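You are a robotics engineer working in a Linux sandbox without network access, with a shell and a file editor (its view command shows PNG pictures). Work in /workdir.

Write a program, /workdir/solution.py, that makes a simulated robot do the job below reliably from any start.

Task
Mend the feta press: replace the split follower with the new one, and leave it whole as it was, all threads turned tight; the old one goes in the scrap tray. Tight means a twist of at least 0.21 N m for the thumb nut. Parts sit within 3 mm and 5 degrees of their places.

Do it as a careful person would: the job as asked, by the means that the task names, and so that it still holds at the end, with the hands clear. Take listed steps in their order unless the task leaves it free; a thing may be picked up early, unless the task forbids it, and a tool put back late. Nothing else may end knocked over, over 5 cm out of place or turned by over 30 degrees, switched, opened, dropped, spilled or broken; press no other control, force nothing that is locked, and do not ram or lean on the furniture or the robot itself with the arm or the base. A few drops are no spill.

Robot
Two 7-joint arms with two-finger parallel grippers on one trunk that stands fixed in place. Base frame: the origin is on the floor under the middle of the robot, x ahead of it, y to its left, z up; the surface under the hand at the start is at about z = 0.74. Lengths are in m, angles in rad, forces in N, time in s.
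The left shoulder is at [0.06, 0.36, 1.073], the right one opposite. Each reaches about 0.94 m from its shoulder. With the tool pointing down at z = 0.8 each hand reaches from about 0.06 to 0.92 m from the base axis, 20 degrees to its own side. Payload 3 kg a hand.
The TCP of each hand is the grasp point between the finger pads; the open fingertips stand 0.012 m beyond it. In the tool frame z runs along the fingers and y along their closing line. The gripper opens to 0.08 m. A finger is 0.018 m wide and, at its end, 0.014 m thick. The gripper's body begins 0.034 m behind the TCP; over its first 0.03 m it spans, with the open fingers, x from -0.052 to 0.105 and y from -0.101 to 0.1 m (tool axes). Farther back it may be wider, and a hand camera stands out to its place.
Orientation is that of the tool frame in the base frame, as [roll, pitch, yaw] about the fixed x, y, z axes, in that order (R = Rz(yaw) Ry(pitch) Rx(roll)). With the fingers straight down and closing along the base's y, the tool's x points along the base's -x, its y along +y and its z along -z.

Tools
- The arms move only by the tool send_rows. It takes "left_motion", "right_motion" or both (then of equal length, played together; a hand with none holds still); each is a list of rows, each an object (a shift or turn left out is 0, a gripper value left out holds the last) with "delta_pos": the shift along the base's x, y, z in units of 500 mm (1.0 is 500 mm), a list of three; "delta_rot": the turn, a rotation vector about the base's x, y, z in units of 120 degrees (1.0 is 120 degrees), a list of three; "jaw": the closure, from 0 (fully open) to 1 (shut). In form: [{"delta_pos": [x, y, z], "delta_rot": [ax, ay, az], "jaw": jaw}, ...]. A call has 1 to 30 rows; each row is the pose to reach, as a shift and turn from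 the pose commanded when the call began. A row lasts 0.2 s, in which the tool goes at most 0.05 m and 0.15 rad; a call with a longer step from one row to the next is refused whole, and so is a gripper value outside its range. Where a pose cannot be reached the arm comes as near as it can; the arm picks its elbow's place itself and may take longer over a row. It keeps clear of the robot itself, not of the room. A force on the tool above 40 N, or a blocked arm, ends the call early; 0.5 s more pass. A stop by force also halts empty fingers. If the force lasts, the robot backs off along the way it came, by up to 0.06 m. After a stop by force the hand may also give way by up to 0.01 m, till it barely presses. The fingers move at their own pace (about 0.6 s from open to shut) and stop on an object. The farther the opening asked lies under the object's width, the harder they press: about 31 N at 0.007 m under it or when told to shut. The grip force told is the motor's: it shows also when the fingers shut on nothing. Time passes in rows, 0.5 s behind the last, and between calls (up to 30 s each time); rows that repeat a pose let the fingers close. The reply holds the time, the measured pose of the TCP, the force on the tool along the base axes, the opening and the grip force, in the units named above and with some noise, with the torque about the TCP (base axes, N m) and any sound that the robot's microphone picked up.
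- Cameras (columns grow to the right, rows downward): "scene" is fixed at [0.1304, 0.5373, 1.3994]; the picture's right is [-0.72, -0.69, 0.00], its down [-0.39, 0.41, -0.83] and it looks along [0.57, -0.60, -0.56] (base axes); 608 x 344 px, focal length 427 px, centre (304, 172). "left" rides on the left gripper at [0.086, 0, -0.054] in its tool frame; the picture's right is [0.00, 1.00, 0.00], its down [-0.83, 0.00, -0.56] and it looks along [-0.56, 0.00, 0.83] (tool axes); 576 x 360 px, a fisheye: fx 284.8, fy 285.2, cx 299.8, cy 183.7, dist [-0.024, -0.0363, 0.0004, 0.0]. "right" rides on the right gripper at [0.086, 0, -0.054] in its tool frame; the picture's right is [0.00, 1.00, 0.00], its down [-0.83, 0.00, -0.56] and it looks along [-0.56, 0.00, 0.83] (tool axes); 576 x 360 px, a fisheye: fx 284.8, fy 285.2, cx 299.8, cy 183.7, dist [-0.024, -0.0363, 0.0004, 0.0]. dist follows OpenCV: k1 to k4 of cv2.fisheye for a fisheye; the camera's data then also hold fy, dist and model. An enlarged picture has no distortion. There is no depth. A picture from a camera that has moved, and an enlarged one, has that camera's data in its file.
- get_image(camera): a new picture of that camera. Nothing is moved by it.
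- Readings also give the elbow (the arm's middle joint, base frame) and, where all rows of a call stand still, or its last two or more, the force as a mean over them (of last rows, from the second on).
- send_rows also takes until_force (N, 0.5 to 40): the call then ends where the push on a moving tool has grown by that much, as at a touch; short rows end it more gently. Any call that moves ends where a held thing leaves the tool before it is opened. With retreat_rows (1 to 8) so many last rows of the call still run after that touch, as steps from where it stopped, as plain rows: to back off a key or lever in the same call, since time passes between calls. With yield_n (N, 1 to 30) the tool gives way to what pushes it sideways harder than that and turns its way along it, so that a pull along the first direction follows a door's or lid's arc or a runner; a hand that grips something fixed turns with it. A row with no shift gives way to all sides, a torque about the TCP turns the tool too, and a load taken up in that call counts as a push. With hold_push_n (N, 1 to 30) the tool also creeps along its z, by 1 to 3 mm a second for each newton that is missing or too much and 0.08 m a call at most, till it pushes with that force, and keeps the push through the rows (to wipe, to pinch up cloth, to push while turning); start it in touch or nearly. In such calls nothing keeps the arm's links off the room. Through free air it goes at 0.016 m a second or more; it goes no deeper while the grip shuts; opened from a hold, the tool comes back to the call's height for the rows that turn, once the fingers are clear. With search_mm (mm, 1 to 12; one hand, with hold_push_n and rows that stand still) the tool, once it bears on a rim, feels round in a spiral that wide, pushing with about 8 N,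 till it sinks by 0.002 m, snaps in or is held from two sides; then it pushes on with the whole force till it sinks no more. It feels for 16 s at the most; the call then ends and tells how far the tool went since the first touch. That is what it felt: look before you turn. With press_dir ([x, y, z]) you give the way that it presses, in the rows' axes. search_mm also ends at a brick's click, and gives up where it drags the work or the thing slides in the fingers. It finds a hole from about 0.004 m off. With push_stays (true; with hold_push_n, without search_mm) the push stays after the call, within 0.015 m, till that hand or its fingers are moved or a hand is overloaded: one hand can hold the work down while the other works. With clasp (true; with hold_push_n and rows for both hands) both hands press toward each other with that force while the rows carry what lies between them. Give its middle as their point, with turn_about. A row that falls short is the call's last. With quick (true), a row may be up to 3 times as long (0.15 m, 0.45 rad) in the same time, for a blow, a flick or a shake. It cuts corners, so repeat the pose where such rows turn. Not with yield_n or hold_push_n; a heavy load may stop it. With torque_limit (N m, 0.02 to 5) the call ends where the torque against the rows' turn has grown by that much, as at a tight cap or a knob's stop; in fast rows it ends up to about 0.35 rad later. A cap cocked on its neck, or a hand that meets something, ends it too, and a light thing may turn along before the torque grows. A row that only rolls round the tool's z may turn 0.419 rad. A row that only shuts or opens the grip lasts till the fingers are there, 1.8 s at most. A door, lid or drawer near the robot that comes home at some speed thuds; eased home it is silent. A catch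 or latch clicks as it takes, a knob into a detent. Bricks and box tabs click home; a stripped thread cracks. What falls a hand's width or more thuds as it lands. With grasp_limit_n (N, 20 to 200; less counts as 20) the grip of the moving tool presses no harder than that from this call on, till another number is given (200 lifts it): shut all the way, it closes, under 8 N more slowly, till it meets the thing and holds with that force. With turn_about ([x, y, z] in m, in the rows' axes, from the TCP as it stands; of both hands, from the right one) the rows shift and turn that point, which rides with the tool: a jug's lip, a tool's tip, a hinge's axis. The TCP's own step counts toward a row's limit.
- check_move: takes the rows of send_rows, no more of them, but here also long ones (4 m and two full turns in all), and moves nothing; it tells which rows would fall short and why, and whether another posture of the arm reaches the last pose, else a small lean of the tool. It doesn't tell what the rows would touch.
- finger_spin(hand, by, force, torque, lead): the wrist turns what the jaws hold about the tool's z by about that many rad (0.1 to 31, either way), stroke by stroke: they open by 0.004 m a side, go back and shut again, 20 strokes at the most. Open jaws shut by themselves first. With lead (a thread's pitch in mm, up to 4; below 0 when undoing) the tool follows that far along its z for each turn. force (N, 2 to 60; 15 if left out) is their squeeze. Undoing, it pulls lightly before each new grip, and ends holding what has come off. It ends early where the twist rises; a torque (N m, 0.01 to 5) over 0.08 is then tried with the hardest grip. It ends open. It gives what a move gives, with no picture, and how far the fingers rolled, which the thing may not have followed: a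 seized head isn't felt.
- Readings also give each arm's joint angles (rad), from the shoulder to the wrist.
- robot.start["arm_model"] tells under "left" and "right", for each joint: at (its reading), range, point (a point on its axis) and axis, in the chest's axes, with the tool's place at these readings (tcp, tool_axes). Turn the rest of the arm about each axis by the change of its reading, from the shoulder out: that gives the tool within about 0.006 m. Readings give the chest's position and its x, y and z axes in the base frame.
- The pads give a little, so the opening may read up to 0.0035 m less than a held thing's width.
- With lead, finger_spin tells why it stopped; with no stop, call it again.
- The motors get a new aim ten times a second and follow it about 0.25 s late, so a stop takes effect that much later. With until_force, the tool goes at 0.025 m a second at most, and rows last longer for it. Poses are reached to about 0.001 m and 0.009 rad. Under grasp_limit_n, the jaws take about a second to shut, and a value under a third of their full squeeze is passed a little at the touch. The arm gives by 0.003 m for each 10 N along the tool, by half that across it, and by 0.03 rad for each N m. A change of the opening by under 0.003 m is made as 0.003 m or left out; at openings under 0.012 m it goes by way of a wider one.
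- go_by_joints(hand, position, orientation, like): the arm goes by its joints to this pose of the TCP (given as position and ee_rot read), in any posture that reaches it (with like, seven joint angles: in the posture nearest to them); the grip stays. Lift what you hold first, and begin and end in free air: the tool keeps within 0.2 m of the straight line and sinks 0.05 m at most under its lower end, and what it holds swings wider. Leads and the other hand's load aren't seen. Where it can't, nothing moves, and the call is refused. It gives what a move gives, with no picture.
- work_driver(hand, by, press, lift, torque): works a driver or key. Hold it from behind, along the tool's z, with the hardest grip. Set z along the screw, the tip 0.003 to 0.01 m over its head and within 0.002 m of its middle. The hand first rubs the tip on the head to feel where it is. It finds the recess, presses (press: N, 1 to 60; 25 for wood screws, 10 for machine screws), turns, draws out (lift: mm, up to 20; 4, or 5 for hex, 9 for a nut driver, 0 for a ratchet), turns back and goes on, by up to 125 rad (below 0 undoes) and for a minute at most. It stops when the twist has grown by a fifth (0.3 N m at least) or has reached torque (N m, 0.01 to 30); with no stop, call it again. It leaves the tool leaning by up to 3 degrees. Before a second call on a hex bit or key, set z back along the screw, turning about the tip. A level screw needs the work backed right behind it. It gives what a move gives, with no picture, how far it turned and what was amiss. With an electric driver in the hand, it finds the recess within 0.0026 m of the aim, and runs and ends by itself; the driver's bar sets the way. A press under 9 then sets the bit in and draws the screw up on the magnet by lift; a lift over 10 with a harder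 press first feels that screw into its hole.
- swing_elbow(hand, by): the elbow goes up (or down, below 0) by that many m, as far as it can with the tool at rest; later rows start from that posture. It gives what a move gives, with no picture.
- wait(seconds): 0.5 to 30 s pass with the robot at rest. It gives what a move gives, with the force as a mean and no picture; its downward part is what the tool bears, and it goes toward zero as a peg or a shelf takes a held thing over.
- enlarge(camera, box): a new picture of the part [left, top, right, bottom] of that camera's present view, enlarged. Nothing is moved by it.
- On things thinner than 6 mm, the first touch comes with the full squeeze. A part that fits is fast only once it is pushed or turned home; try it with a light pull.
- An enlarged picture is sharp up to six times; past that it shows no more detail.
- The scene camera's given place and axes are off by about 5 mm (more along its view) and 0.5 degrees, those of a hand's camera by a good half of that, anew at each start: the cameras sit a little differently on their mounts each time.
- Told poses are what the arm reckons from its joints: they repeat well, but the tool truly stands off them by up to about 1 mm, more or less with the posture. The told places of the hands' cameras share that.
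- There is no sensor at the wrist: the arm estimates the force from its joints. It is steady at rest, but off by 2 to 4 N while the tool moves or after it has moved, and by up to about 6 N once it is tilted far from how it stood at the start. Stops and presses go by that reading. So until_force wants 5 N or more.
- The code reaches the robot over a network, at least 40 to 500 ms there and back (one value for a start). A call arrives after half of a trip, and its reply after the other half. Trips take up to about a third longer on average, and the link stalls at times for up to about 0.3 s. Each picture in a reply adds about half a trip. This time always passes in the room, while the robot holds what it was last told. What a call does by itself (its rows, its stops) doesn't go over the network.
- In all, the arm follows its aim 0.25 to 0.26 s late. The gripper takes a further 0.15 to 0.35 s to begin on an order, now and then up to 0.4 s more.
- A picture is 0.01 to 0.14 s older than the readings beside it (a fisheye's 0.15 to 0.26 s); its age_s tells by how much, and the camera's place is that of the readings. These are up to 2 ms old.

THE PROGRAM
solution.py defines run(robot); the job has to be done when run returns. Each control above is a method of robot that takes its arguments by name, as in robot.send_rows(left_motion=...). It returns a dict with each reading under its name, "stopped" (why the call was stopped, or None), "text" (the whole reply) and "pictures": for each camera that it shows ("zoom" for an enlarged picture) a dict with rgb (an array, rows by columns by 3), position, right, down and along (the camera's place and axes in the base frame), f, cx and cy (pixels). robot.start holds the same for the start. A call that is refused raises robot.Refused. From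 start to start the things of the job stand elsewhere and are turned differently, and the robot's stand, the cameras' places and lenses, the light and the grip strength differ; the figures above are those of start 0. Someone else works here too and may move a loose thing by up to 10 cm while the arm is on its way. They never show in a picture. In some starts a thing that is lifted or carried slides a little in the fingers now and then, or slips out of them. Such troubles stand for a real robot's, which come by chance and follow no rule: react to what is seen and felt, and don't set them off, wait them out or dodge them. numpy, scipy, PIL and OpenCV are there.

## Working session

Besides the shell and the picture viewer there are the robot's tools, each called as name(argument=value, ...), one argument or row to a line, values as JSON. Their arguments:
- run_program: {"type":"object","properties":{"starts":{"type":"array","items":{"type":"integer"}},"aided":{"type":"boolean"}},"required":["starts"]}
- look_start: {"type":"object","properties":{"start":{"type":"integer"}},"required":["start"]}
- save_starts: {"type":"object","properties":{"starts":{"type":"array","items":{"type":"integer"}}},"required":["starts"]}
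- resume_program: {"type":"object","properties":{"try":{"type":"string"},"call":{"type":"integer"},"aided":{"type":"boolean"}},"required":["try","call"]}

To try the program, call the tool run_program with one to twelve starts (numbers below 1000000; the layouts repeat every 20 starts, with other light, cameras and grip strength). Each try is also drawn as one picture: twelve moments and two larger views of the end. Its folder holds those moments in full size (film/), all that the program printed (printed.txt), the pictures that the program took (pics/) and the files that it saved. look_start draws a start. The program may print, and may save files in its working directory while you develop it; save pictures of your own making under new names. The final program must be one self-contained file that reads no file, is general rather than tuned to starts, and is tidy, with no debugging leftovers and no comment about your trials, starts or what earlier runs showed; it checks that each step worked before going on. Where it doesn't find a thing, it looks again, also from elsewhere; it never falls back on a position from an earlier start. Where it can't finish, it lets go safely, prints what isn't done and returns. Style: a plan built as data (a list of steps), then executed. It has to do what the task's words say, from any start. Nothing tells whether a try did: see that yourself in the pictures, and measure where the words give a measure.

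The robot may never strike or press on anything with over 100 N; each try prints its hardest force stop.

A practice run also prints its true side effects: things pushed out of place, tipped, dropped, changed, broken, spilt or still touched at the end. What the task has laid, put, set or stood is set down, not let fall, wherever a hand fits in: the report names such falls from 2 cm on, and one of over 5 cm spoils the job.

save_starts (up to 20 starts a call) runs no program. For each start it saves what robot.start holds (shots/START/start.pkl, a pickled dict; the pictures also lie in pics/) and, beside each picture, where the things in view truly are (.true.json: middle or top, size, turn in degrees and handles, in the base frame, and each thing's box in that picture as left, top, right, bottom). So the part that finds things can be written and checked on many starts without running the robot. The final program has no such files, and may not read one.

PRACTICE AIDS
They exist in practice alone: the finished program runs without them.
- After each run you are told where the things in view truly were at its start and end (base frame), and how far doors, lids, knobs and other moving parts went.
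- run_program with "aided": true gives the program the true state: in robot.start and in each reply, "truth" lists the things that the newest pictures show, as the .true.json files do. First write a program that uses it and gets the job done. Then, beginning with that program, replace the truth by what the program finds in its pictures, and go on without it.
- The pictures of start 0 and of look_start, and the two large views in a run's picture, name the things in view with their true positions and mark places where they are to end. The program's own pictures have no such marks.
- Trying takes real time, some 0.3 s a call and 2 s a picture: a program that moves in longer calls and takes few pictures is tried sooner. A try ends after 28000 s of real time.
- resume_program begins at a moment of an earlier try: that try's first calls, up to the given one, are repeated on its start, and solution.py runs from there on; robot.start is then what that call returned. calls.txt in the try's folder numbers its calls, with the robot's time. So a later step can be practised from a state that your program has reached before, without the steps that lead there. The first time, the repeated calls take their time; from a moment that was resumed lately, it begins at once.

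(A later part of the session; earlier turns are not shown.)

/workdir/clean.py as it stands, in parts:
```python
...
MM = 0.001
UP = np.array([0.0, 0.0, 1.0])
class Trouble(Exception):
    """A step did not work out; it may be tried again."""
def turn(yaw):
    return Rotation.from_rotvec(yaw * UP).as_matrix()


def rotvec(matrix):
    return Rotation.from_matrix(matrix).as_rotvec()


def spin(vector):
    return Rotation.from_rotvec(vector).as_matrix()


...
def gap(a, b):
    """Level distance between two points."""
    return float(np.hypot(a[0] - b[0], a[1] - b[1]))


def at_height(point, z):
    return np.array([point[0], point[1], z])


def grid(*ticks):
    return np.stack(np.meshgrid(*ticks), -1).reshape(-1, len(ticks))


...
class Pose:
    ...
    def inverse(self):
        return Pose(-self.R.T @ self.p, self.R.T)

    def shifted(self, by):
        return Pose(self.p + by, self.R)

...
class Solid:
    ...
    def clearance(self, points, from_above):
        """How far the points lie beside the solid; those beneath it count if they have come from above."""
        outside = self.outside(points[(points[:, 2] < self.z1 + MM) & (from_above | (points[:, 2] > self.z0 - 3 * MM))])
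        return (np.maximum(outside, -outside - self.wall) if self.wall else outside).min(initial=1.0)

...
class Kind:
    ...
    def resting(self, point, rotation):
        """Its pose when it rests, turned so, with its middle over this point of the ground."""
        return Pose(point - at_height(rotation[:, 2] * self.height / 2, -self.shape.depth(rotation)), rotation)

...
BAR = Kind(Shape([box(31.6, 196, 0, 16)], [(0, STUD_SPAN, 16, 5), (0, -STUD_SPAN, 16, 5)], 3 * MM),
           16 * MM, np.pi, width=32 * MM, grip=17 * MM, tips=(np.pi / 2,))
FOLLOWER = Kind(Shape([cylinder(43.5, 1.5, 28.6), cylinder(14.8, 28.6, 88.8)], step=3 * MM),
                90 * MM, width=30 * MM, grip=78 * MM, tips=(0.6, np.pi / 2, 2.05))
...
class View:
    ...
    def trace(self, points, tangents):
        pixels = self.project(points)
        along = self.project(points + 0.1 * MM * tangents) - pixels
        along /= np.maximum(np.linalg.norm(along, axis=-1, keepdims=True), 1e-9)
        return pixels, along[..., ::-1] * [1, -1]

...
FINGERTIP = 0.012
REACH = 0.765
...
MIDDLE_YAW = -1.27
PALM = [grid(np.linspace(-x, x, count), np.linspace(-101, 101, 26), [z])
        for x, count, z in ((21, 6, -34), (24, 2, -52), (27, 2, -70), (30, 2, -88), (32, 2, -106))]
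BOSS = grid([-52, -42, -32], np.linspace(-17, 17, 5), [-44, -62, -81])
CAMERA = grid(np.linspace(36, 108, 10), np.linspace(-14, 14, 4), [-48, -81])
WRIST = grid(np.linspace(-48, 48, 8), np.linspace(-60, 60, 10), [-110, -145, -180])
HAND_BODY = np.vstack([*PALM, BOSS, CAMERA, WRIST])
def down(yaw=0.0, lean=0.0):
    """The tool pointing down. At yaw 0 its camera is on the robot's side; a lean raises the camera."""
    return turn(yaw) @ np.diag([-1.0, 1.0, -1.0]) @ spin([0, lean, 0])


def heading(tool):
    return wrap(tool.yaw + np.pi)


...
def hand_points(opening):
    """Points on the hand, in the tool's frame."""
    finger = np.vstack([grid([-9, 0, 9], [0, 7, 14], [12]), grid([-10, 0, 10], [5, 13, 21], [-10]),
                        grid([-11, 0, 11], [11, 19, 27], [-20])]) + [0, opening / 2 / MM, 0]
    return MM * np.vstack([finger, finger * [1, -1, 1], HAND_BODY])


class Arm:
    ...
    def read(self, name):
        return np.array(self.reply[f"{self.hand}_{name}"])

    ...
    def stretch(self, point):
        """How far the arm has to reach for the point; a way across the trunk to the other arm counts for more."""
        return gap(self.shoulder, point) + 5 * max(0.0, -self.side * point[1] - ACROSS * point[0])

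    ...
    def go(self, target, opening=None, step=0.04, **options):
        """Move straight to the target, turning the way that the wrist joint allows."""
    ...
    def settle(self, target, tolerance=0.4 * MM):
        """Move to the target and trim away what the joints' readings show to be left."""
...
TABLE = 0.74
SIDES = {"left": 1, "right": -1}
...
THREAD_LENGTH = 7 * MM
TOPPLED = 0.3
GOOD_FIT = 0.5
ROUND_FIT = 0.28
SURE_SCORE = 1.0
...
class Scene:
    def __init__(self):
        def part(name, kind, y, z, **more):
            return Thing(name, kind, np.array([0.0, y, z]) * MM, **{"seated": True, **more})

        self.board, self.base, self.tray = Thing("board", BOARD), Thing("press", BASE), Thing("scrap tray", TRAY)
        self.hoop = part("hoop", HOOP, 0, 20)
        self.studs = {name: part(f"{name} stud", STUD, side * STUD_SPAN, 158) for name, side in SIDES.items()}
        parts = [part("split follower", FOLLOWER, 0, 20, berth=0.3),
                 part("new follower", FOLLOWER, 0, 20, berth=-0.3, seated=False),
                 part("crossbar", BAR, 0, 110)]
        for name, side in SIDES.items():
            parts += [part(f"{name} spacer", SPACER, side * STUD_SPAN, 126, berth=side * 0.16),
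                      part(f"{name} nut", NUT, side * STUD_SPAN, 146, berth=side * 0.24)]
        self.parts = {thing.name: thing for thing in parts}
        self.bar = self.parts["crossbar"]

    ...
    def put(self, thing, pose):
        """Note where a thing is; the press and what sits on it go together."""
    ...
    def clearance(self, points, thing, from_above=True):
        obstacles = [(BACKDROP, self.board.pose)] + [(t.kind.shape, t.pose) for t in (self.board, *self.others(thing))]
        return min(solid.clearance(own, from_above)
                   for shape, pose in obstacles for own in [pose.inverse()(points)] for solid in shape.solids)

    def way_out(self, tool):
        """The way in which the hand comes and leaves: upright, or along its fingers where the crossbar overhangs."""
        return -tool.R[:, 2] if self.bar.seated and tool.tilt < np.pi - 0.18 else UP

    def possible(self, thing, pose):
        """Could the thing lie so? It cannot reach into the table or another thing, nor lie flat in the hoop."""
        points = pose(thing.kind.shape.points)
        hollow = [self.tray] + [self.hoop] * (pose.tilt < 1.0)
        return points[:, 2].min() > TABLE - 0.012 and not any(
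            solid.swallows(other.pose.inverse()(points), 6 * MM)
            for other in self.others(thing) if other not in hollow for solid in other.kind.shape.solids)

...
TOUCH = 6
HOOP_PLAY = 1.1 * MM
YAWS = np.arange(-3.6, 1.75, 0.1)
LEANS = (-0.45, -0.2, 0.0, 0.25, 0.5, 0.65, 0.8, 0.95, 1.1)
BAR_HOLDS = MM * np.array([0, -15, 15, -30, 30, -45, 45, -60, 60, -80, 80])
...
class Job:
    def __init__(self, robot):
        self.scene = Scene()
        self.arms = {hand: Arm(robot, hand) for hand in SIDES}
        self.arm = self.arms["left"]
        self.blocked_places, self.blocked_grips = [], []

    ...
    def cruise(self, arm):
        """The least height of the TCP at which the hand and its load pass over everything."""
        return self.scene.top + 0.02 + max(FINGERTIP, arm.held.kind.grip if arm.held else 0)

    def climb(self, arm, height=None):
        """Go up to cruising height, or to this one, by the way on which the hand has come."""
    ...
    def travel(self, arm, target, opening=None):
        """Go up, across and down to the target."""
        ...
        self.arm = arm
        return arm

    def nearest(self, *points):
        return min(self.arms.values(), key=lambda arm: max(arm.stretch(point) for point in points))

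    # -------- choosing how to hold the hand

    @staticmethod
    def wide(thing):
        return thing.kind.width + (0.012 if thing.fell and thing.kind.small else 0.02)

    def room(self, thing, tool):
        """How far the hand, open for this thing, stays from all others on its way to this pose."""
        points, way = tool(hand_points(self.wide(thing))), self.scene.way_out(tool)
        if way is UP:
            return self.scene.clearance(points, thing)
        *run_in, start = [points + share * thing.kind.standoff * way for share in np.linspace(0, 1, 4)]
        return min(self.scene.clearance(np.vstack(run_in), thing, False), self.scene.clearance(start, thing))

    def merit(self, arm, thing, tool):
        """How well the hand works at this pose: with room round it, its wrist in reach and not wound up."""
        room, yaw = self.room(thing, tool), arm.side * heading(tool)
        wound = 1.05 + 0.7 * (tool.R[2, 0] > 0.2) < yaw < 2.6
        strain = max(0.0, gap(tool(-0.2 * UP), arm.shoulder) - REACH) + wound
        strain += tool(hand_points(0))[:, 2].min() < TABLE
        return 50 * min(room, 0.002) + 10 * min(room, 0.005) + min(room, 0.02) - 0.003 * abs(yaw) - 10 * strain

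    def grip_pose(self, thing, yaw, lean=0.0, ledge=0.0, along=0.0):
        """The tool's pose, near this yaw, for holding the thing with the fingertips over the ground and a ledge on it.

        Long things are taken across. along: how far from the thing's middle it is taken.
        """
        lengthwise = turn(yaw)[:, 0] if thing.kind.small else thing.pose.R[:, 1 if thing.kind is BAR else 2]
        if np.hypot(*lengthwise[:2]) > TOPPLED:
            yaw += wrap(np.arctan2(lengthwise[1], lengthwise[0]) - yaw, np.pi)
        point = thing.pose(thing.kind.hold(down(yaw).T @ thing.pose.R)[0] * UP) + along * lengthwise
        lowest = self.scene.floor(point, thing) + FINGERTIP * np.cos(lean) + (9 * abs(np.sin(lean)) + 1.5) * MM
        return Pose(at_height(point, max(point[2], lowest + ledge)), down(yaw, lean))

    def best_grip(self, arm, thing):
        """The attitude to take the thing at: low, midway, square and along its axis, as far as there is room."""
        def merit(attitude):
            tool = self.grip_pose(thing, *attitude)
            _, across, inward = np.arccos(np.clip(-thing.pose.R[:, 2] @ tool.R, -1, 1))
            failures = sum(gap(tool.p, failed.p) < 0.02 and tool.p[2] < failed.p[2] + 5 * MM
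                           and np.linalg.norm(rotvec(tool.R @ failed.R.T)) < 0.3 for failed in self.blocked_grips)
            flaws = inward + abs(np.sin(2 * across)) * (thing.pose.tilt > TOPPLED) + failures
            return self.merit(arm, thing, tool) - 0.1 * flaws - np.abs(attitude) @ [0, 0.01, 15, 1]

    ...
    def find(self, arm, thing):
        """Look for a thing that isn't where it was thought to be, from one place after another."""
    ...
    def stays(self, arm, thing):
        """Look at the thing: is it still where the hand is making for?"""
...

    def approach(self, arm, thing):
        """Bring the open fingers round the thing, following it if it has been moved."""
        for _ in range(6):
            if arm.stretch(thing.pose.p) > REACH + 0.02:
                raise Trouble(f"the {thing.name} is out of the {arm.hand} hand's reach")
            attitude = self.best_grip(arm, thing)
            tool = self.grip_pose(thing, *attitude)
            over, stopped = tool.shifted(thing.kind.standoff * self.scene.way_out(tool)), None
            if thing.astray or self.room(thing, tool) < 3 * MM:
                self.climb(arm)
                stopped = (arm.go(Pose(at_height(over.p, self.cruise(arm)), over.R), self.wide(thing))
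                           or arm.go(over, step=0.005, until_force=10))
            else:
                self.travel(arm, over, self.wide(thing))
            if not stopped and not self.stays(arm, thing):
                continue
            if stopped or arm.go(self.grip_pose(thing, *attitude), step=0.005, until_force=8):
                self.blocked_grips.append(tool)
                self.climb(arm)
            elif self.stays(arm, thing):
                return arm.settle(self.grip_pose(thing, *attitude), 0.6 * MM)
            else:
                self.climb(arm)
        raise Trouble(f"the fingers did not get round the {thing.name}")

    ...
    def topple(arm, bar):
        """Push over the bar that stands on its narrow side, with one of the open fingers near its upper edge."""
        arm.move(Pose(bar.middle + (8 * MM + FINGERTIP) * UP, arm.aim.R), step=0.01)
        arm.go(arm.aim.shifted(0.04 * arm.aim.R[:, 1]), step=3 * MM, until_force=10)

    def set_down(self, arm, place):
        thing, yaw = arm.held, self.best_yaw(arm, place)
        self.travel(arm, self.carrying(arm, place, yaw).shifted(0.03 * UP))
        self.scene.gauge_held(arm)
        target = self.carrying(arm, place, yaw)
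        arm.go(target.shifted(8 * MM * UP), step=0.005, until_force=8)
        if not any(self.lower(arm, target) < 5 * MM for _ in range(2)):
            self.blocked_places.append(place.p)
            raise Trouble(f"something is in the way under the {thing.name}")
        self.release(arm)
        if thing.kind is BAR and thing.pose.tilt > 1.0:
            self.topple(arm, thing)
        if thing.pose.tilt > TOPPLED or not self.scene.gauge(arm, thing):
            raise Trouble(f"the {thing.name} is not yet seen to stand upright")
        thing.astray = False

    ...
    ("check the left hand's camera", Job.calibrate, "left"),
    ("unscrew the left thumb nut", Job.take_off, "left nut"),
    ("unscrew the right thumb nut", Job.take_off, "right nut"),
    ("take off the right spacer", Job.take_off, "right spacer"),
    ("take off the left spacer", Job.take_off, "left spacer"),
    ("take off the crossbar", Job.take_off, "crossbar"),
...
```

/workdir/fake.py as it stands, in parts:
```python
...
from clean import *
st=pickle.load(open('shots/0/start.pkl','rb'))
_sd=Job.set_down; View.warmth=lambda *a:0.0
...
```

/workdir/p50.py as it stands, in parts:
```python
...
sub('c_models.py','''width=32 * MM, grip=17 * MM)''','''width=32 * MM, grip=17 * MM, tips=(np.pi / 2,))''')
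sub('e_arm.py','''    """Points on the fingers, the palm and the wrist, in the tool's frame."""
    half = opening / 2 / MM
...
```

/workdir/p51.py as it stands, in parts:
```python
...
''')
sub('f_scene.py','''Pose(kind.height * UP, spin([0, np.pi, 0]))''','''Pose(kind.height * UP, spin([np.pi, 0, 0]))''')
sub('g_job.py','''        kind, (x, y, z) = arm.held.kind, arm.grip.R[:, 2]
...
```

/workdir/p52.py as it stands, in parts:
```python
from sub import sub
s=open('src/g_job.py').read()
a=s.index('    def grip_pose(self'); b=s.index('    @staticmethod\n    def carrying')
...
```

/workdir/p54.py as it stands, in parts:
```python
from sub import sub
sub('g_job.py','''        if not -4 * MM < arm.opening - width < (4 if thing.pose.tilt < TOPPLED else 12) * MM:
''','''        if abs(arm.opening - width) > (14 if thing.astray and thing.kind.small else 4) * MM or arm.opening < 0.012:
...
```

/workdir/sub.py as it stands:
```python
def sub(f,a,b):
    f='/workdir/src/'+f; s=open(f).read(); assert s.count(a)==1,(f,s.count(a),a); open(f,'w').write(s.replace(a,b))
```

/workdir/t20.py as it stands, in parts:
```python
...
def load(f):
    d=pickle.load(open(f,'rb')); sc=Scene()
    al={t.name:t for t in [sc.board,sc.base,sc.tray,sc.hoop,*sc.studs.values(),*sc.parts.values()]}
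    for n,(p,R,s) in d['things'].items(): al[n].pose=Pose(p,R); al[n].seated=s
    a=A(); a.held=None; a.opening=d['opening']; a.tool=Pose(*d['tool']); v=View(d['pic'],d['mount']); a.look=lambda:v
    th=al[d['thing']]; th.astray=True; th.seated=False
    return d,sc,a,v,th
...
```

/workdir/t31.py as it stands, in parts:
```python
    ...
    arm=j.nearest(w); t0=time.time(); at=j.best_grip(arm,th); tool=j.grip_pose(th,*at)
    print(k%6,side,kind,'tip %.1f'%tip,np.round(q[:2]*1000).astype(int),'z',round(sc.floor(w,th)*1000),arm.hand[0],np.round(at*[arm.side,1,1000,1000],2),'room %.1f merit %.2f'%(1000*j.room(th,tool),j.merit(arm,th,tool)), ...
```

```bash
cd /workdir && cat > p55.py <<'EOF'
from sub import sub
sub('e_arm.py','''PALM = [grid(np.linspace(-x, x, count), np.linspace(-101, 101, 26), [z])
        for x, count, z in ((21, 6, -34), (24, 2, -52), (27, 2, -70), (30, 2, -88), (32, 2, -106))]
BOSS = grid([-52, -42, -32], np.linspace(-17, 17, 5), [-44, -62, -81])
CAMERA = grid(np.linspace(36, 108, 10), np.linspace(-14, 14, 4), [-48, -81])
''','''PALM = [grid(np.linspace(-x, x, count), np.linspace(-101, 101, 45), [z])
        for x, count, z in ((21, 10, -34), (24, 2, -52), (27, 2, -70), (30, 2, -88), (32, 2, -106))]
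BOSS = grid(np.linspace(-52, -28, 6), np.linspace(-17, 17, 8), [-44, -62, -81])
CAMERA = grid(np.linspace(36, 108, 16), np.linspace(-14, 14, 7), [-48, -81])
''')
s=open('src/g_job.py').read()
a=s.index('    @staticmethod\n    def wide'); b=s.index('    def grip_pose')
s=s[:a]+'''    @staticmethod
    def wide(thing):
        """The opening at which the fingers go round the thing; where it has fallen there may be little room."""
        width = BAR.height if thing.kind is BAR and thing.pose.tilt > ON_ITS_SIDE else thing.kind.width
        return width + (0.012 if thing.fell and thing.kind is not FOLLOWER else 0.02)

    def room(self, thing, tool, shut=False):
        """How far the hand, shut or open for this thing, stays from all others on its way to this pose."""
        points, way = tool(hand_points(0.0 if shut else self.wide(thing))), self.scene.way_out(tool)
        if way is UP:
            return self.scene.clearance(points, thing)
        *run_in, start = [points + share * thing.kind.standoff * way for share in (0, 0.5, 1)]
        return min(self.scene.clearance(np.vstack(run_in), thing, False), self.scene.clearance(start, thing))

    def merit(self, arm, thing, tool, shut=False):
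        """How well the hand works at this pose: with room round it, its wrist in reach and not wound up."""
        room, yaw = self.room(thing, tool, shut), arm.side * heading(tool)
        wound = 1.05 + 0.7 * (tool.R[2, 0] > 0.2) < yaw < 2.6
        strain = max(0.0, gap(tool(-0.2 * UP), arm.shoulder) - REACH) + wound
        strain += tool(hand_points(0))[:, 2].min() < TABLE
        failures = sum(gap(tool.p, failed.p) < 0.02 and tool.p[2] < failed.p[2] + 5 * MM
                       and np.trace(tool.R @ failed.R.T) > 1 + 2 * np.cos(0.3) for failed in self.failed_poses)
        return (50 * min(room, 0.002) + 10 * min(room, 0.005) + min(room, 0.02)
                - 0.003 * abs(yaw) - 10 * strain - 0.1 * failures)

'''+s[b:]
open('src/g_job.py','w').write(s)
sub('g_job.py','''            failures = sum(gap(tool.p, failed.p) < 0.02 and tool.p[2] < failed.p[2] + 5 * MM
                           and np.linalg.norm(rotvec(tool.R @ failed.R.T)) < 0.3 for failed in self.blocked_grips)
            flaws = inward + abs(np.sin(2 * across)) * (thing.pose.tilt > TOPPLED) + failures
            return self.merit(arm, thing, tool) - 0.1 * flaws -''','''            askew = inward + abs(np.sin(2 * across)) * (thing.pose.tilt > TOPPLED)
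            return self.merit(arm, thing, tool) - 0.1 * askew -''')
sub('g_job.py','''        lowest = self.scene.floor(point, thing) + FINGERTIP * np.cos(lean) + (9 * abs(np.sin(lean)) + 1.5) * MM
        return Pose(at_height(point, max(point[2], lowest + ledge)), down(yaw, lean))
''','''        lowest = self.scene.floor(point, thing) + ledge + skimming(lean)
        return Pose(at_height(point, max(point[2], lowest)), down(yaw, lean))
''')
sub('e_arm.py','''def heading(tool):''','''def skimming(lean):
    """The TCP's height over the ground when the fingertips just clear it."""
    return FINGERTIP * np.cos(lean) + (9 * abs(np.sin(lean)) + 1.5) * MM


def heading(tool):''')
s=open('src/g_job.py').read()
a=s.index('    def approach(self'); b=s.index('    @staticmethod\n    def grasp')
s=s[:a]+'''    def creep(self, arm, target, opening):
        """Come down to the target from cruising height, feeling the way; returns why the hand stopped short."""
        self.climb(arm)
        return (arm.go(Pose(at_height(target.p, self.cruise(arm)), target.R), opening)
                or arm.go(target, step=0.005, until_force=10))

    def approach(self, arm, thing):
        """Bring the open fingers round the thing, following it if it has been moved."""
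        for count in range(6):
            if arm.stretch(thing.pose.p) > REACH + 0.02:
                raise Trouble(f"the {thing.name} is out of the {arm.hand} hand's reach")
            attitude = self.best_grip(arm, thing)
            tool = self.grip_pose(thing, *attitude)
            room, failures = self.room(thing, tool), sum(gap(tool.p, other.p) < 0.02 for other in self.failed_poses)
            if thing.fell and (room < 0 or failures > 1) and count % 3 < 2 and self.shove(arm, thing):
                continue
            over, stopped = tool.shifted(thing.kind.standoff * self.scene.way_out(tool)), None
            if thing.astray or room < 3 * MM:
                stopped = self.creep(arm, over, self.wide(thing))
            else:
                self.travel(arm, over, self.wide(thing))
            if not stopped and not self.stays(arm, thing):
                continue
            if stopped or arm.go(self.grip_pose(thing, *attitude), step=0.005, until_force=8):
                self.failed_poses.append(tool)
            elif self.stays(arm, thing):
                return arm.settle(self.grip_pose(thing, *attitude), 0.6 * MM)
            self.climb(arm)
        raise Trouble(f"the fingers did not get round the {thing.name}")

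    def pushes(self, arm, thing):
        """The ways to push the thing over free ground with the shut fingertips: merit, starting pose and shift."""
        scene, middle = self.scene, thing.middle
        floor, body = scene.floor(middle, thing), thing.pose(thing.kind.shape.points)
        lengthwise = at_height((scene.base if thing.kind.small else thing).pose.R[:, 1], 0)
        for angle in np.arange(0, 2 * np.pi, np.pi / (8 if thing.kind.small else 2)):
            way = turn(angle) @ lengthwise
            ahead = [scene.clearance(body[body[:, 2] > floor + 3 * MM] + share * SHOVE * way, thing, False)
                     for share in (0.3, 0.6, 1.0)]
            for yaw, lean in grid(arm.side * YAWS[::2], LEANS[:-2]) if min(ahead) > -2 * MM else ():
                start = Pose(at_height(middle, floor + skimming(lean)), down(yaw, lean))
                hand = start(hand_points(0.0))
                front = (hand[hand[:, 2] < body[:, 2].max() + 2 * MM] @ way).max()
                start = start.shifted(((body @ way).min() - front - 3 * MM) * way)
                if scene.way_out(start) @ way < 0.1:
                    merits = [self.merit(arm, thing, start.shifted(share * SHOVE * way), True) for share in (0, 0.5, 1)]
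                    yield min(merits) + 2 * min(ahead[-1], 0.02), start, SHOVE * way

    def shove(self, arm, thing):
        """Push a fallen thing that the fingers cannot get round toward open ground; returns whether there was a way."""
        merit, start, shift = max(self.pushes(arm, thing), key=lambda push: push[0], default=(0, None, None))
        if merit < 0.05 or thing.kind is FOLLOWER:
            return False
        self.failed_poses.append(start)
        over = start.shifted(thing.kind.standoff * self.scene.way_out(start))
        if not (self.creep(arm, over, 0.0) or arm.go(start, step=0.005, until_force=8)):
            arm.go(start.shifted(shift), step=3 * MM, until_force=8)
            arm.go(arm.aim.shifted(-0.1 * shift))
        self.find(arm, thing)
        return True

'''+s[b:]
s=s.replace('blocked_grips','failed_poses')
open('src/g_job.py','w').write(s)
sub('g_job.py','''HOOP_PLAY = 1.1 * MM
''','''HOOP_PLAY = 1.1 * MM
SHOVE = 0.05
''')
sub('g_job.py','''thing.pose.tilt > 1.0:''','''thing.pose.tilt > ON_ITS_SIDE:''')
sub('f_scene.py','''TOPPLED = 0.3
''','''TOPPLED = 0.3
ON_ITS_SIDE = 1.0
''')
sub('f_scene.py','''(pose.tilt < 1.0)''','''(pose.tilt < ON_ITS_SIDE)''')
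sub('g_job.py','''arm.aim.R), step=0.01)
        arm.go(arm.aim.shifted(0.04 * arm.aim.R[:, 1])''','''arm.aim.R), 0.05, step=0.01)
        arm.go(arm.aim.shifted(0.04 * arm.aim.R[:, 1])''')
EOF
PYTHONPATH=. python3 p55.py && sh build.sh clean; cat > t32.py <<'EOF'
import pickle,sys,time,numpy as np
from clean import *
class R: start=pickle.load(open('shots/0/start.pkl','rb'))
L=[((.648,-.005),(.636,-.04,-10),(.687,.25),(.684,-.253)),((.59,.069),(.55,.136,1),(.632,.324),(.574,-.155)),((.624,.043),(.651,.048,-10),(.649,.3),(.633,-.145)),
   ((.595,-.086),(.58,-.038,17),(.628,.169),(.572,-.277)),((.599,-.038),(.604,-.05,20),(.636,.218),(.56,-.232)),((.677,-.021),(.689,.029,-5),(.70,.235),(.678,-.21))]
C=[(3,'crossbar',(-96,-4),np.pi/2,0),(0,'crossbar',(-84,0),0,0),(1,'crossbar',(-90,10),0,.05),(2,'crossbar',(-100,0),0,0),(4,'crossbar',(-110,0),0,0),(5,'crossbar',(-83,0),0,0),(5,'crossbar',(-125,0),0,0)]
C2=[(2,'left nut',(-33,63),np.pi,0),(2,'right spacer',(27,-55),0,0),(3,'left nut',(23,64),np.pi,0),(5,'left spacer',(80,21),1.57,1),(0,'left spacer',(80,20),1.57,2),(2,'right spacer',(-19,-126),0,0),(4,'left nut',(-20,68),np.pi,0)]
for k,name,q,tip,yaw in (C,C2)[int(sys.argv[1])]:
    b,p,t,f=L[k]; j=Job(R); sc=j.scene
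    sc.board.pose=Pose(np.array([*b,.74])); sc.put(sc.base,Pose(np.array([p[0],p[1],.749]),turn(np.radians(p[2])))); sc.tray.pose=Pose(np.array([*t,.749])); sc.parts['new follower'].pose=Pose(np.array([*f,.749]))
    th=sc.parts[name]
    for kk in ['nut']*('nut' not in name)+['spacer']*(name=='crossbar'):
        for n in SIDES: sc.parts[n+' '+kk].seated=False; sc.parts[n+' '+kk].pose=Pose(np.array([.35,.3*SIDES[n],.74]))
    th.seated=False; th.astray=th.fell=True
    w=sc.base.pose([q[0]/1000,q[1]/1000,.03]); th.pose=th.kind.resting(at_height(w,sc.floor(w,th)),sc.base.pose.R@turn(yaw)@spin([0,tip,0]))
    for it in range(3):
        arm=j.nearest(w); t0=time.time(); at=j.best_grip(arm,th); tool=j.grip_pose(th,*at); room=j.room(th,tool)
        print(k,name,np.round(sc.base.pose.inverse()(th.middle)*1000),arm.hand[0],np.round(at*[arm.side,1,1000,1000],2),'room %.1f'%(1000*room),'%.1fs'%(time.time()-t0),flush=True)
        if room>0: break
        t0=time.time(); P=list(j.pushes(arm,th))
        if not P: print('    no push'); break
        m,s,sh=max(P,key=lambda x:x[0]); print('    push merit %.2f'%m,np.round(sc.base.pose.R.T@sh*1000),'yaw %.1f lean %.2f'%(arm.side*heading(s),np.arcsin(s.R[2,0])),len(P),'%.1fs'%(time.time()-t0),flush=True)
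        if m<.05: break
        w=at_height(th.middle+.9*sh,.779); th.pose=th.kind.resting(at_height(w,sc.floor(w,th)),th.pose.R)
EOF
(python3 t32.py 0 > o1.txt &  python3 t32.py 1 > o2.txt; wait); cat o1.txt o2.txt
```

```text
1581 solution.py
3 crossbar [-96.  -4.  16.] r [  1.27   0.5    9.   -80.  ] room 3.0 0.7s
0 crossbar [-84.   0.   8.] r [-1.4  0.   0.   0. ] room -17.0 0.6s
    push merit 0.17 [-0. 50.  0.] yaw 0.2 lean 0.00 567 2.7s
0 crossbar [-84.  45.   8.] l [-1.75  0.    0.   80.  ] room 14.3 0.6s
1 crossbar [-90.  10.   8.] l [-1.5  0.   0.  80. ] room -7.4 0.9s
    push merit 0.18 [  2. -50.   0.] yaw 0.0 lean 0.00 567 3.3s
1 crossbar [-88. -35.   8.] l [ -1.5    0.25   0.   -80.  ] room 1.4 0.8s
2 crossbar [-100.    0.    8.] l [-1.75 -0.2   0.   45.  ] room -1.3 0.7s
    push merit 0.21 [ -0. -50.   0.] yaw 0.0 lean -0.20 567 2.6s
2 crossbar [-100.  -45.    8.] l [ -1.75   0.     0.   -80.  ] room 14.2 0.6s
4 crossbar [-110.    0.    8.] r [-1.92  0.    0.   80.  ] room 5.4 0.8s
5 crossbar [-83.   0.   8.] l [-1.66  0.    0.    0.  ] room -18.0 0.9s
    push merit 0.14 [ -0. -50.   0.] yaw 0.0 lean -0.20 378 2.5s
5 crossbar [-83. -45.   8.] r [ -1.48   0.     0.   -80.  ] room 14.2 0.7s
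5 crossbar [-125.    0.    8.] l [-1.66  0.    0.   80.  ] room 13.0 0.6s
2 left nut [-33.  63.  28.] l [1.7 1.1 0.  5. ] room -0.1 9.1s
    push merit -0.43 [50. -0.  0.] yaw 1.4 lean 0.80 1245 10.8s
2 right spacer [ 27. -55.  30.] r [0.7 0.8 9.  5. ] room -2.3 8.8s
    push merit -0.87 [50. -0.  0.] yaw -1.4 lean -0.20 1231 10.5s
3 left nut [23. 64. 28.] l [1.4 1.1 0.  5. ] room 0.4 9.5s
5 left spacer [80. 21. 11.] l [3.08 0.   0.   5.  ] room -2.2 9.9s
    push merit -0.42 [ 0. 50.  0.] yaw 2.7 lean 0.00 1088 11.5s
0 left spacer [80. 20. 11.] r [ 2.98  0.    0.   -5.  ] room -1.2 8.8s
    push merit -0.09 [ -0. -50.   0.] yaw -3.0 lean 0.00 1092 9.2s
2 right spacer [ -19. -126.   10.] r [-1.3 -0.2  0.  -5. ] room -0.9 9.2s
    push merit -0.42 [50. -0.  0.] yaw 3.1 lean 0.80 623 5.2s
4 left nut [-20.  68.  28.] l [2.78 1.1  0.   5.  ] room -0.5 8.4s
    push merit -0.88 [ 0. 50.  0.] yaw -1.2 lean 0.00 871 6.6s
```

```bash
cd /workdir && ls && wc -l src/* && cat src/a_head.py src/b_shapes.py src/c_models.py
```

```text
aided1.py
aided2.py
build.sh
chaos.py
chaos_fixed.py
clean.py
dev.py
e1.py
e2.py
e3.py
e4.py
e5.py
e6.py
exp1.py
f1.py
fake.py
head1.py
lib.py
m.py
mont.py
mounts.pkl
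o1.txt
o2.txt
off.py
p30.py
p31.py
p32.py
p40.py
p50.py
p51.py
p52.py
p53.py
p54.py
p55.py
pics
pl.sh
res.py
runs
shots
solution.py
src
src_v1
src_v2
src_v3
src_v4
src_v5
src_v6
src_v7
start0
sub.py
t1.py
t10.py
t11.py
t12.py
t13.py
t14.py
t15.py
t16.py
t17.py
t18.py
t19.py
t2.py
t20.py
t21.py
t22.py
t23.py
t24.py
t25.py
t26.py
t27.py
t28.py
t29.py
t3.py
t30.py
t31.py
t32.py
t4.py
t5.py
t6.py
t7.py
t8.py
t8b.py
t9.py
tab.py
v
vis.py
   77 src/a_head.py
  129 src/b_shapes.py
   63 src/c_models.py
  142 src/d_vision.py
  221 src/e_arm.py
  242 src/f_scene.py
  650 src/g_job.py
   57 src/h_plan.py
 1581 total
"""Mend the feta press: swap its split follower for the new one and put it together again.

Parts are found by fitting the outlines of simple solid models to the edges in the hand
cameras' pictures. The job is the list PLAN at the end of this file; every step checks its result.
Lengths are in m, except in the part models, which are written in mm.
"""
from dataclasses import dataclass, field, replace
from functools import cached_property

import cv2
import numpy as np
from scipy.spatial.transform import Rotation

cv2.setNumThreads(1)

MM = 0.001
UP = np.array([0.0, 0.0, 1.0])


class Trouble(Exception):
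    """A step did not work out; it may be tried again."""


def turn(yaw):
    return Rotation.from_rotvec(yaw * UP).as_matrix()


def rotvec(matrix):
    return Rotation.from_matrix(matrix).as_rotvec()


def spin(vector):
    return Rotation.from_rotvec(vector).as_matrix()


def wrap(angle, period=2 * np.pi):
    return (angle + period / 2) % period - period / 2


def gap(a, b):
    """Level distance between two points."""
    return float(np.hypot(a[0] - b[0], a[1] - b[1]))


def at_height(point, z):
    return np.array([point[0], point[1], z])


def grid(*ticks):
    return np.stack(np.meshgrid(*ticks), -1).reshape(-1, len(ticks))


@dataclass
class Pose:
    p: np.ndarray
    R: np.ndarray = field(default_factory=lambda: np.eye(3))

    def __call__(self, points):
        return np.asarray(points) @ self.R.T + self.p

    def __mul__(self, other):
        return Pose(self(other.p), self.R @ other.R)

    def inverse(self):
        return Pose(-self.R.T @ self.p, self.R.T)

    def shifted(self, by):
        return Pose(self.p + by, self.R)

    @property
    def yaw(self):
        return float(np.arctan2(self.R[1, 0], self.R[0, 0]))

    @property
    def tilt(self):
        return float(np.arccos(np.clip(self.R[2, 2], -1, 1)))


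# ---------------------------------------------------------------- models of the things

@dataclass
class Solid:
    """An upright cylinder (half is its radius) or box (half is a pair), in m; hollow if it has a wall."""
    centre: np.ndarray
    half: object
    z0: float
    z1: float
    drawn: bool = True
    wall: float = 0.0

    def blocks(self, points, eye, slack):
        """Which of the points this solid hides from the eye."""
        start = points - [*self.centre, 0.0]
        ray = eye - points
        ray = np.where(np.abs(ray) < 1e-9, 1e-9, ray)
        spans = [np.array([self.z0 + slack - start[:, 2], self.z1 - slack - start[:, 2]]) / ray[:, 2]]
        if np.isscalar(self.half):
            a = (ray[:, :2] ** 2).sum(1)
            b = (ray[:, :2] * start[:, :2]).sum(1)
            c = (start[:, :2] ** 2).sum(1) - (self.half - slack) ** 2
            root = np.sqrt(np.maximum(b * b - a * c, 0))
            spans.append(np.array([-b - root, -b + root]) / a)
        else:
            for k in (0, 1):
                half = self.half[k] - slack
                spans.append(np.array([-half - start[:, k], half - start[:, k]]) / ray[:, k])
        enter = np.max([s.min(0) for s in spans], 0)
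        leave = np.min([s.max(0) for s in spans], 0)
        hidden = np.minimum(leave, 1) > np.maximum(enter, 0)
        if self.wall:
            at_rim = points + ray * spans[0][1][:, None]
            hidden &= np.maximum(self.outside(points), self.outside(at_rim)) > -self.wall
        return hidden

    def outside(self, points):
        """Level distances of the points from the solid's footprint, below 0 inside it."""
        offset = np.abs(points[:, :2] - self.centre)
        return np.hypot(*offset.T) - self.half if np.isscalar(self.half) else (offset - self.half).max(1)

    def clearance(self, points, from_above):
        """How far the points lie beside the solid; those beneath it count if they have come from above."""
        outside = self.outside(points[(points[:, 2] < self.z1 + MM) & (from_above | (points[:, 2] > self.z0 - 3 * MM))])
        return (np.maximum(outside, -outside - self.wall) if self.wall else outside).min(initial=1.0)

    def swallows(self, points, depth):
        """Does any of the points lie so deep within the solid, or within its hollow?"""
        level = points[(points[:, 2] > self.z0) & (points[:, 2] < self.z1 - depth)]
        return self.outside(level).min(initial=1.0) < -depth

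    def edges(self, eye, step):
        """Points and tangents along the edges and, for a cylinder, its two flanks as the eye sees them."""
        x, y = self.centre
        if np.isscalar(self.half):
            lines = [circle(x, y, z, self.half, step) for z in (self.z0, self.z1)]
            bearing = np.arctan2(eye[1] - y, eye[0] - x)
            spread = np.arccos(min(1.0, self.half / max(gap(eye, self.centre), 1e-9)))
            feet = [(x + self.half * np.cos(a), y + self.half * np.sin(a))
                    for a in (bearing - spread, bearing + spread)]
        else:
            feet = [(x + i * self.half[0], y + j * self.half[1]) for i, j in ((1, 1), (1, -1), (-1, -1), (-1, 1))]
            lines = [segment((*feet[k - 1], z), (*feet[k], z), step) for k in range(4) for z in (self.z0, self.z1)]
        return lines + [segment((*foot, self.z0), (*foot, self.z1), step) for foot in feet]


def circle(x, y, z, radius, step):
    angles = np.linspace(0, 2 * np.pi, max(16, int(2 * np.pi * radius / step)), endpoint=False)
    cos, sin, zero = np.cos(angles), np.sin(angles), 0 * angles
    return np.c_[x + radius * cos, y + radius * sin, z + zero], np.c_[-sin, cos, zero]


def segment(a, b, step):
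    a, b = np.array(a), np.array(b)
    length = np.linalg.norm(b - a)
    count = max(1, int(length / step))
    share = (np.arange(count)[:, None] + 0.5) / count
    return a + share * (b - a), np.tile((b - a) / length, (count, 1))


def cylinder(radius, z0, z1, y=0.0, drawn=True, wall=0.0):
    return Solid(np.array([0.0, y]) * MM, radius * MM, z0 * MM, z1 * MM, drawn, wall * MM)


def box(length, width, z0, z1, y=0.0, wall=0.0):
    return Solid(np.array([0.0, y]) * MM, (length / 2 * MM, width / 2 * MM), z0 * MM, z1 * MM, True, wall * MM)


@dataclass
class Shape:
    """Solids, and rings (x, y, z, radius in mm) drawn on their faces; step is the outline's grain."""
    solids: list
    rings: list = field(default_factory=list)
    step: float = 1.5 * MM

    @cached_property
    def points(self):
        """Points along the solids' edges, and halfway from there to their middles."""
        points = []
        for solid in self.solids:
            edges = np.vstack([line[0] for line in solid.edges(UP, 5 * MM)])
            points += [edges, (edges + [*solid.centre, (solid.z0 + solid.z1) / 2]) / 2]
        return np.vstack(points)

    def outline(self, pose, eye, screens=(), coarse=1.0):
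        """The edge points that the eye sees, with their tangents; screens are (shape, pose) in the way."""
        own_eye, step = pose.inverse()(eye), self.step * coarse
        lines = [line for solid in self.solids if solid.drawn for line in solid.edges(own_eye, step)]
        lines += [circle(*(np.array(ring) * MM), step / 2) for ring in self.rings]
        points, tangents = (np.vstack(column) for column in zip(*lines))
        seen = ~self.hides(points, own_eye, 0.15 * MM)
        points, tangents = pose(points[seen]), tangents[seen] @ pose.R.T
        for shape, place in screens:
            seen = ~shape.hides(place.inverse()(points), place.inverse()(eye), 0.15 * MM)
            points, tangents = points[seen], tangents[seen]
        return points, tangents

    def hides(self, points, eye, slack):
        return np.any([solid.blocks(points, eye, slack) for solid in self.solids], 0)

    def depth(self, rotation):
        """How far the shape reaches below its origin when it is turned so."""
        return max(0.0, -(self.points @ rotation[2]).min())

    def solids_at(self, offset):
        return [replace(solid, centre=solid.centre + offset[:2], z0=solid.z0 + offset[2], z1=solid.z1 + offset[2])
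                for solid in self.solids]


@dataclass(eq=False)
class Kind:
    """A sort of thing.

    period: the turn after which it looks the same, 0 if it is round. grip: the TCP's height over its foot.
    tips: the angles from upright at which it may come to rest after a fall.
    """
    shape: Shape
    height: float
    period: float = 0.0
    width: float = 0.0
    grip: float = 0.0
    tips: tuple = ()

    @property
    def grain(self):
        """The step of a search for it in a wide picture."""
        return 1.4 * self.shape.step

    @property
    def standoff(self):
        """How far from its grip the hand stands clear of it."""
        return self.height - self.grip + 0.04

    @property
    def small(self):
        """A picture tells how far off a large thing is; a small one is taken to lie on the ground."""
        return self.shape.step < 2 * MM

    def hold(self, rotation):
        """Where along its axis it is held and how wide it is there, when it is turned so in the tool's frame."""
        return (self.height / 2, self.height) if abs(rotation[1, 2]) > 0.7 else (self.grip, self.width)

    def resting(self, point, rotation):
        """Its pose when it rests, turned so, with its middle over this point of the ground."""
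        return Pose(point - at_height(rotation[:, 2] * self.height / 2, -self.shape.depth(rotation)), rotation)

    def attitudes(self):
        """The ways in which it may lie other than upright."""
        yaws = np.linspace(0, self.period or 2 * np.pi, 16 if self.small else 24, endpoint=False)
        return [turn(yaw) @ spin([0, tip, 0]) for tip in self.tips for yaw in (yaws if tip < np.pi else [0.0])]


STUD_SPAN = 75
NUT = Kind(Shape([cylinder(15.9, 6.3, 15), cylinder(9, 0, 6.3), cylinder(14.6, 15, 15.9, drawn=False)],
                 [(0, 0, 16, 4.33), (0, 0, 16, 14.9), (0, 0, 0, 4.33)]),
           16 * MM, width=31 * MM, grip=14 * MM, tips=(0.95, np.pi / 2, np.pi))
SPACER = Kind(Shape([cylinder(11, 0.6, 19.6)], [(0, 0, 20, 4.6), (0, 0, 0, 4.6)]),
              20 * MM, width=22 * MM, grip=16 * MM, tips=(np.pi / 2,))
BAR = Kind(Shape([box(31.6, 196, 0, 16)], [(0, STUD_SPAN, 16, 5), (0, -STUD_SPAN, 16, 5)], 3 * MM),
           16 * MM, np.pi, width=32 * MM, grip=17 * MM, tips=(np.pi / 2,))
FOLLOWER = Kind(Shape([cylinder(43.5, 1.5, 28.6), cylinder(14.8, 28.6, 88.8)], step=3 * MM),
                90 * MM, width=30 * MM, grip=78 * MM, tips=(0.6, np.pi / 2, 2.05))
HOOP = Kind(Shape([cylinder(47.9, 8, 60, wall=3.3)], [(0, 0, 60, 44.6)]), 60 * MM)
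STUD = Kind(Shape([cylinder(4, -10, -1.5), cylinder(2.9, -1.5, -0.1, drawn=False)], [(0, 0, 0, 2.95)], 0.8 * MM), 0.0)
BASE = Kind(Shape([box(130, 200, 0, 20), cylinder(3.8, 26, 157, y=STUD_SPAN), cylinder(3.8, 26, 157, y=-STUD_SPAN)],
                  step=4 * MM), 158 * MM, np.pi)
TRAY = Kind(Shape([box(138, 138, 0, 24.5, wall=5)], step=4 * MM), 25 * MM, np.pi / 2)
BOARD = Kind(Shape([box(260, 700, 0, 9), box(244, 684, 8.5, 9.1)], step=7 * MM), 9 * MM, np.pi)
# The room behind the board that the hands leave to the slanting leaflet, in the board's frame.
BACKDROP = Shape([replace(box(200, 560, 0, top), centre=np.array([front + 100, 0]) * MM)
                  for front, top in ((160, 50), (195, 100), (230, 150), (265, 265))])
```

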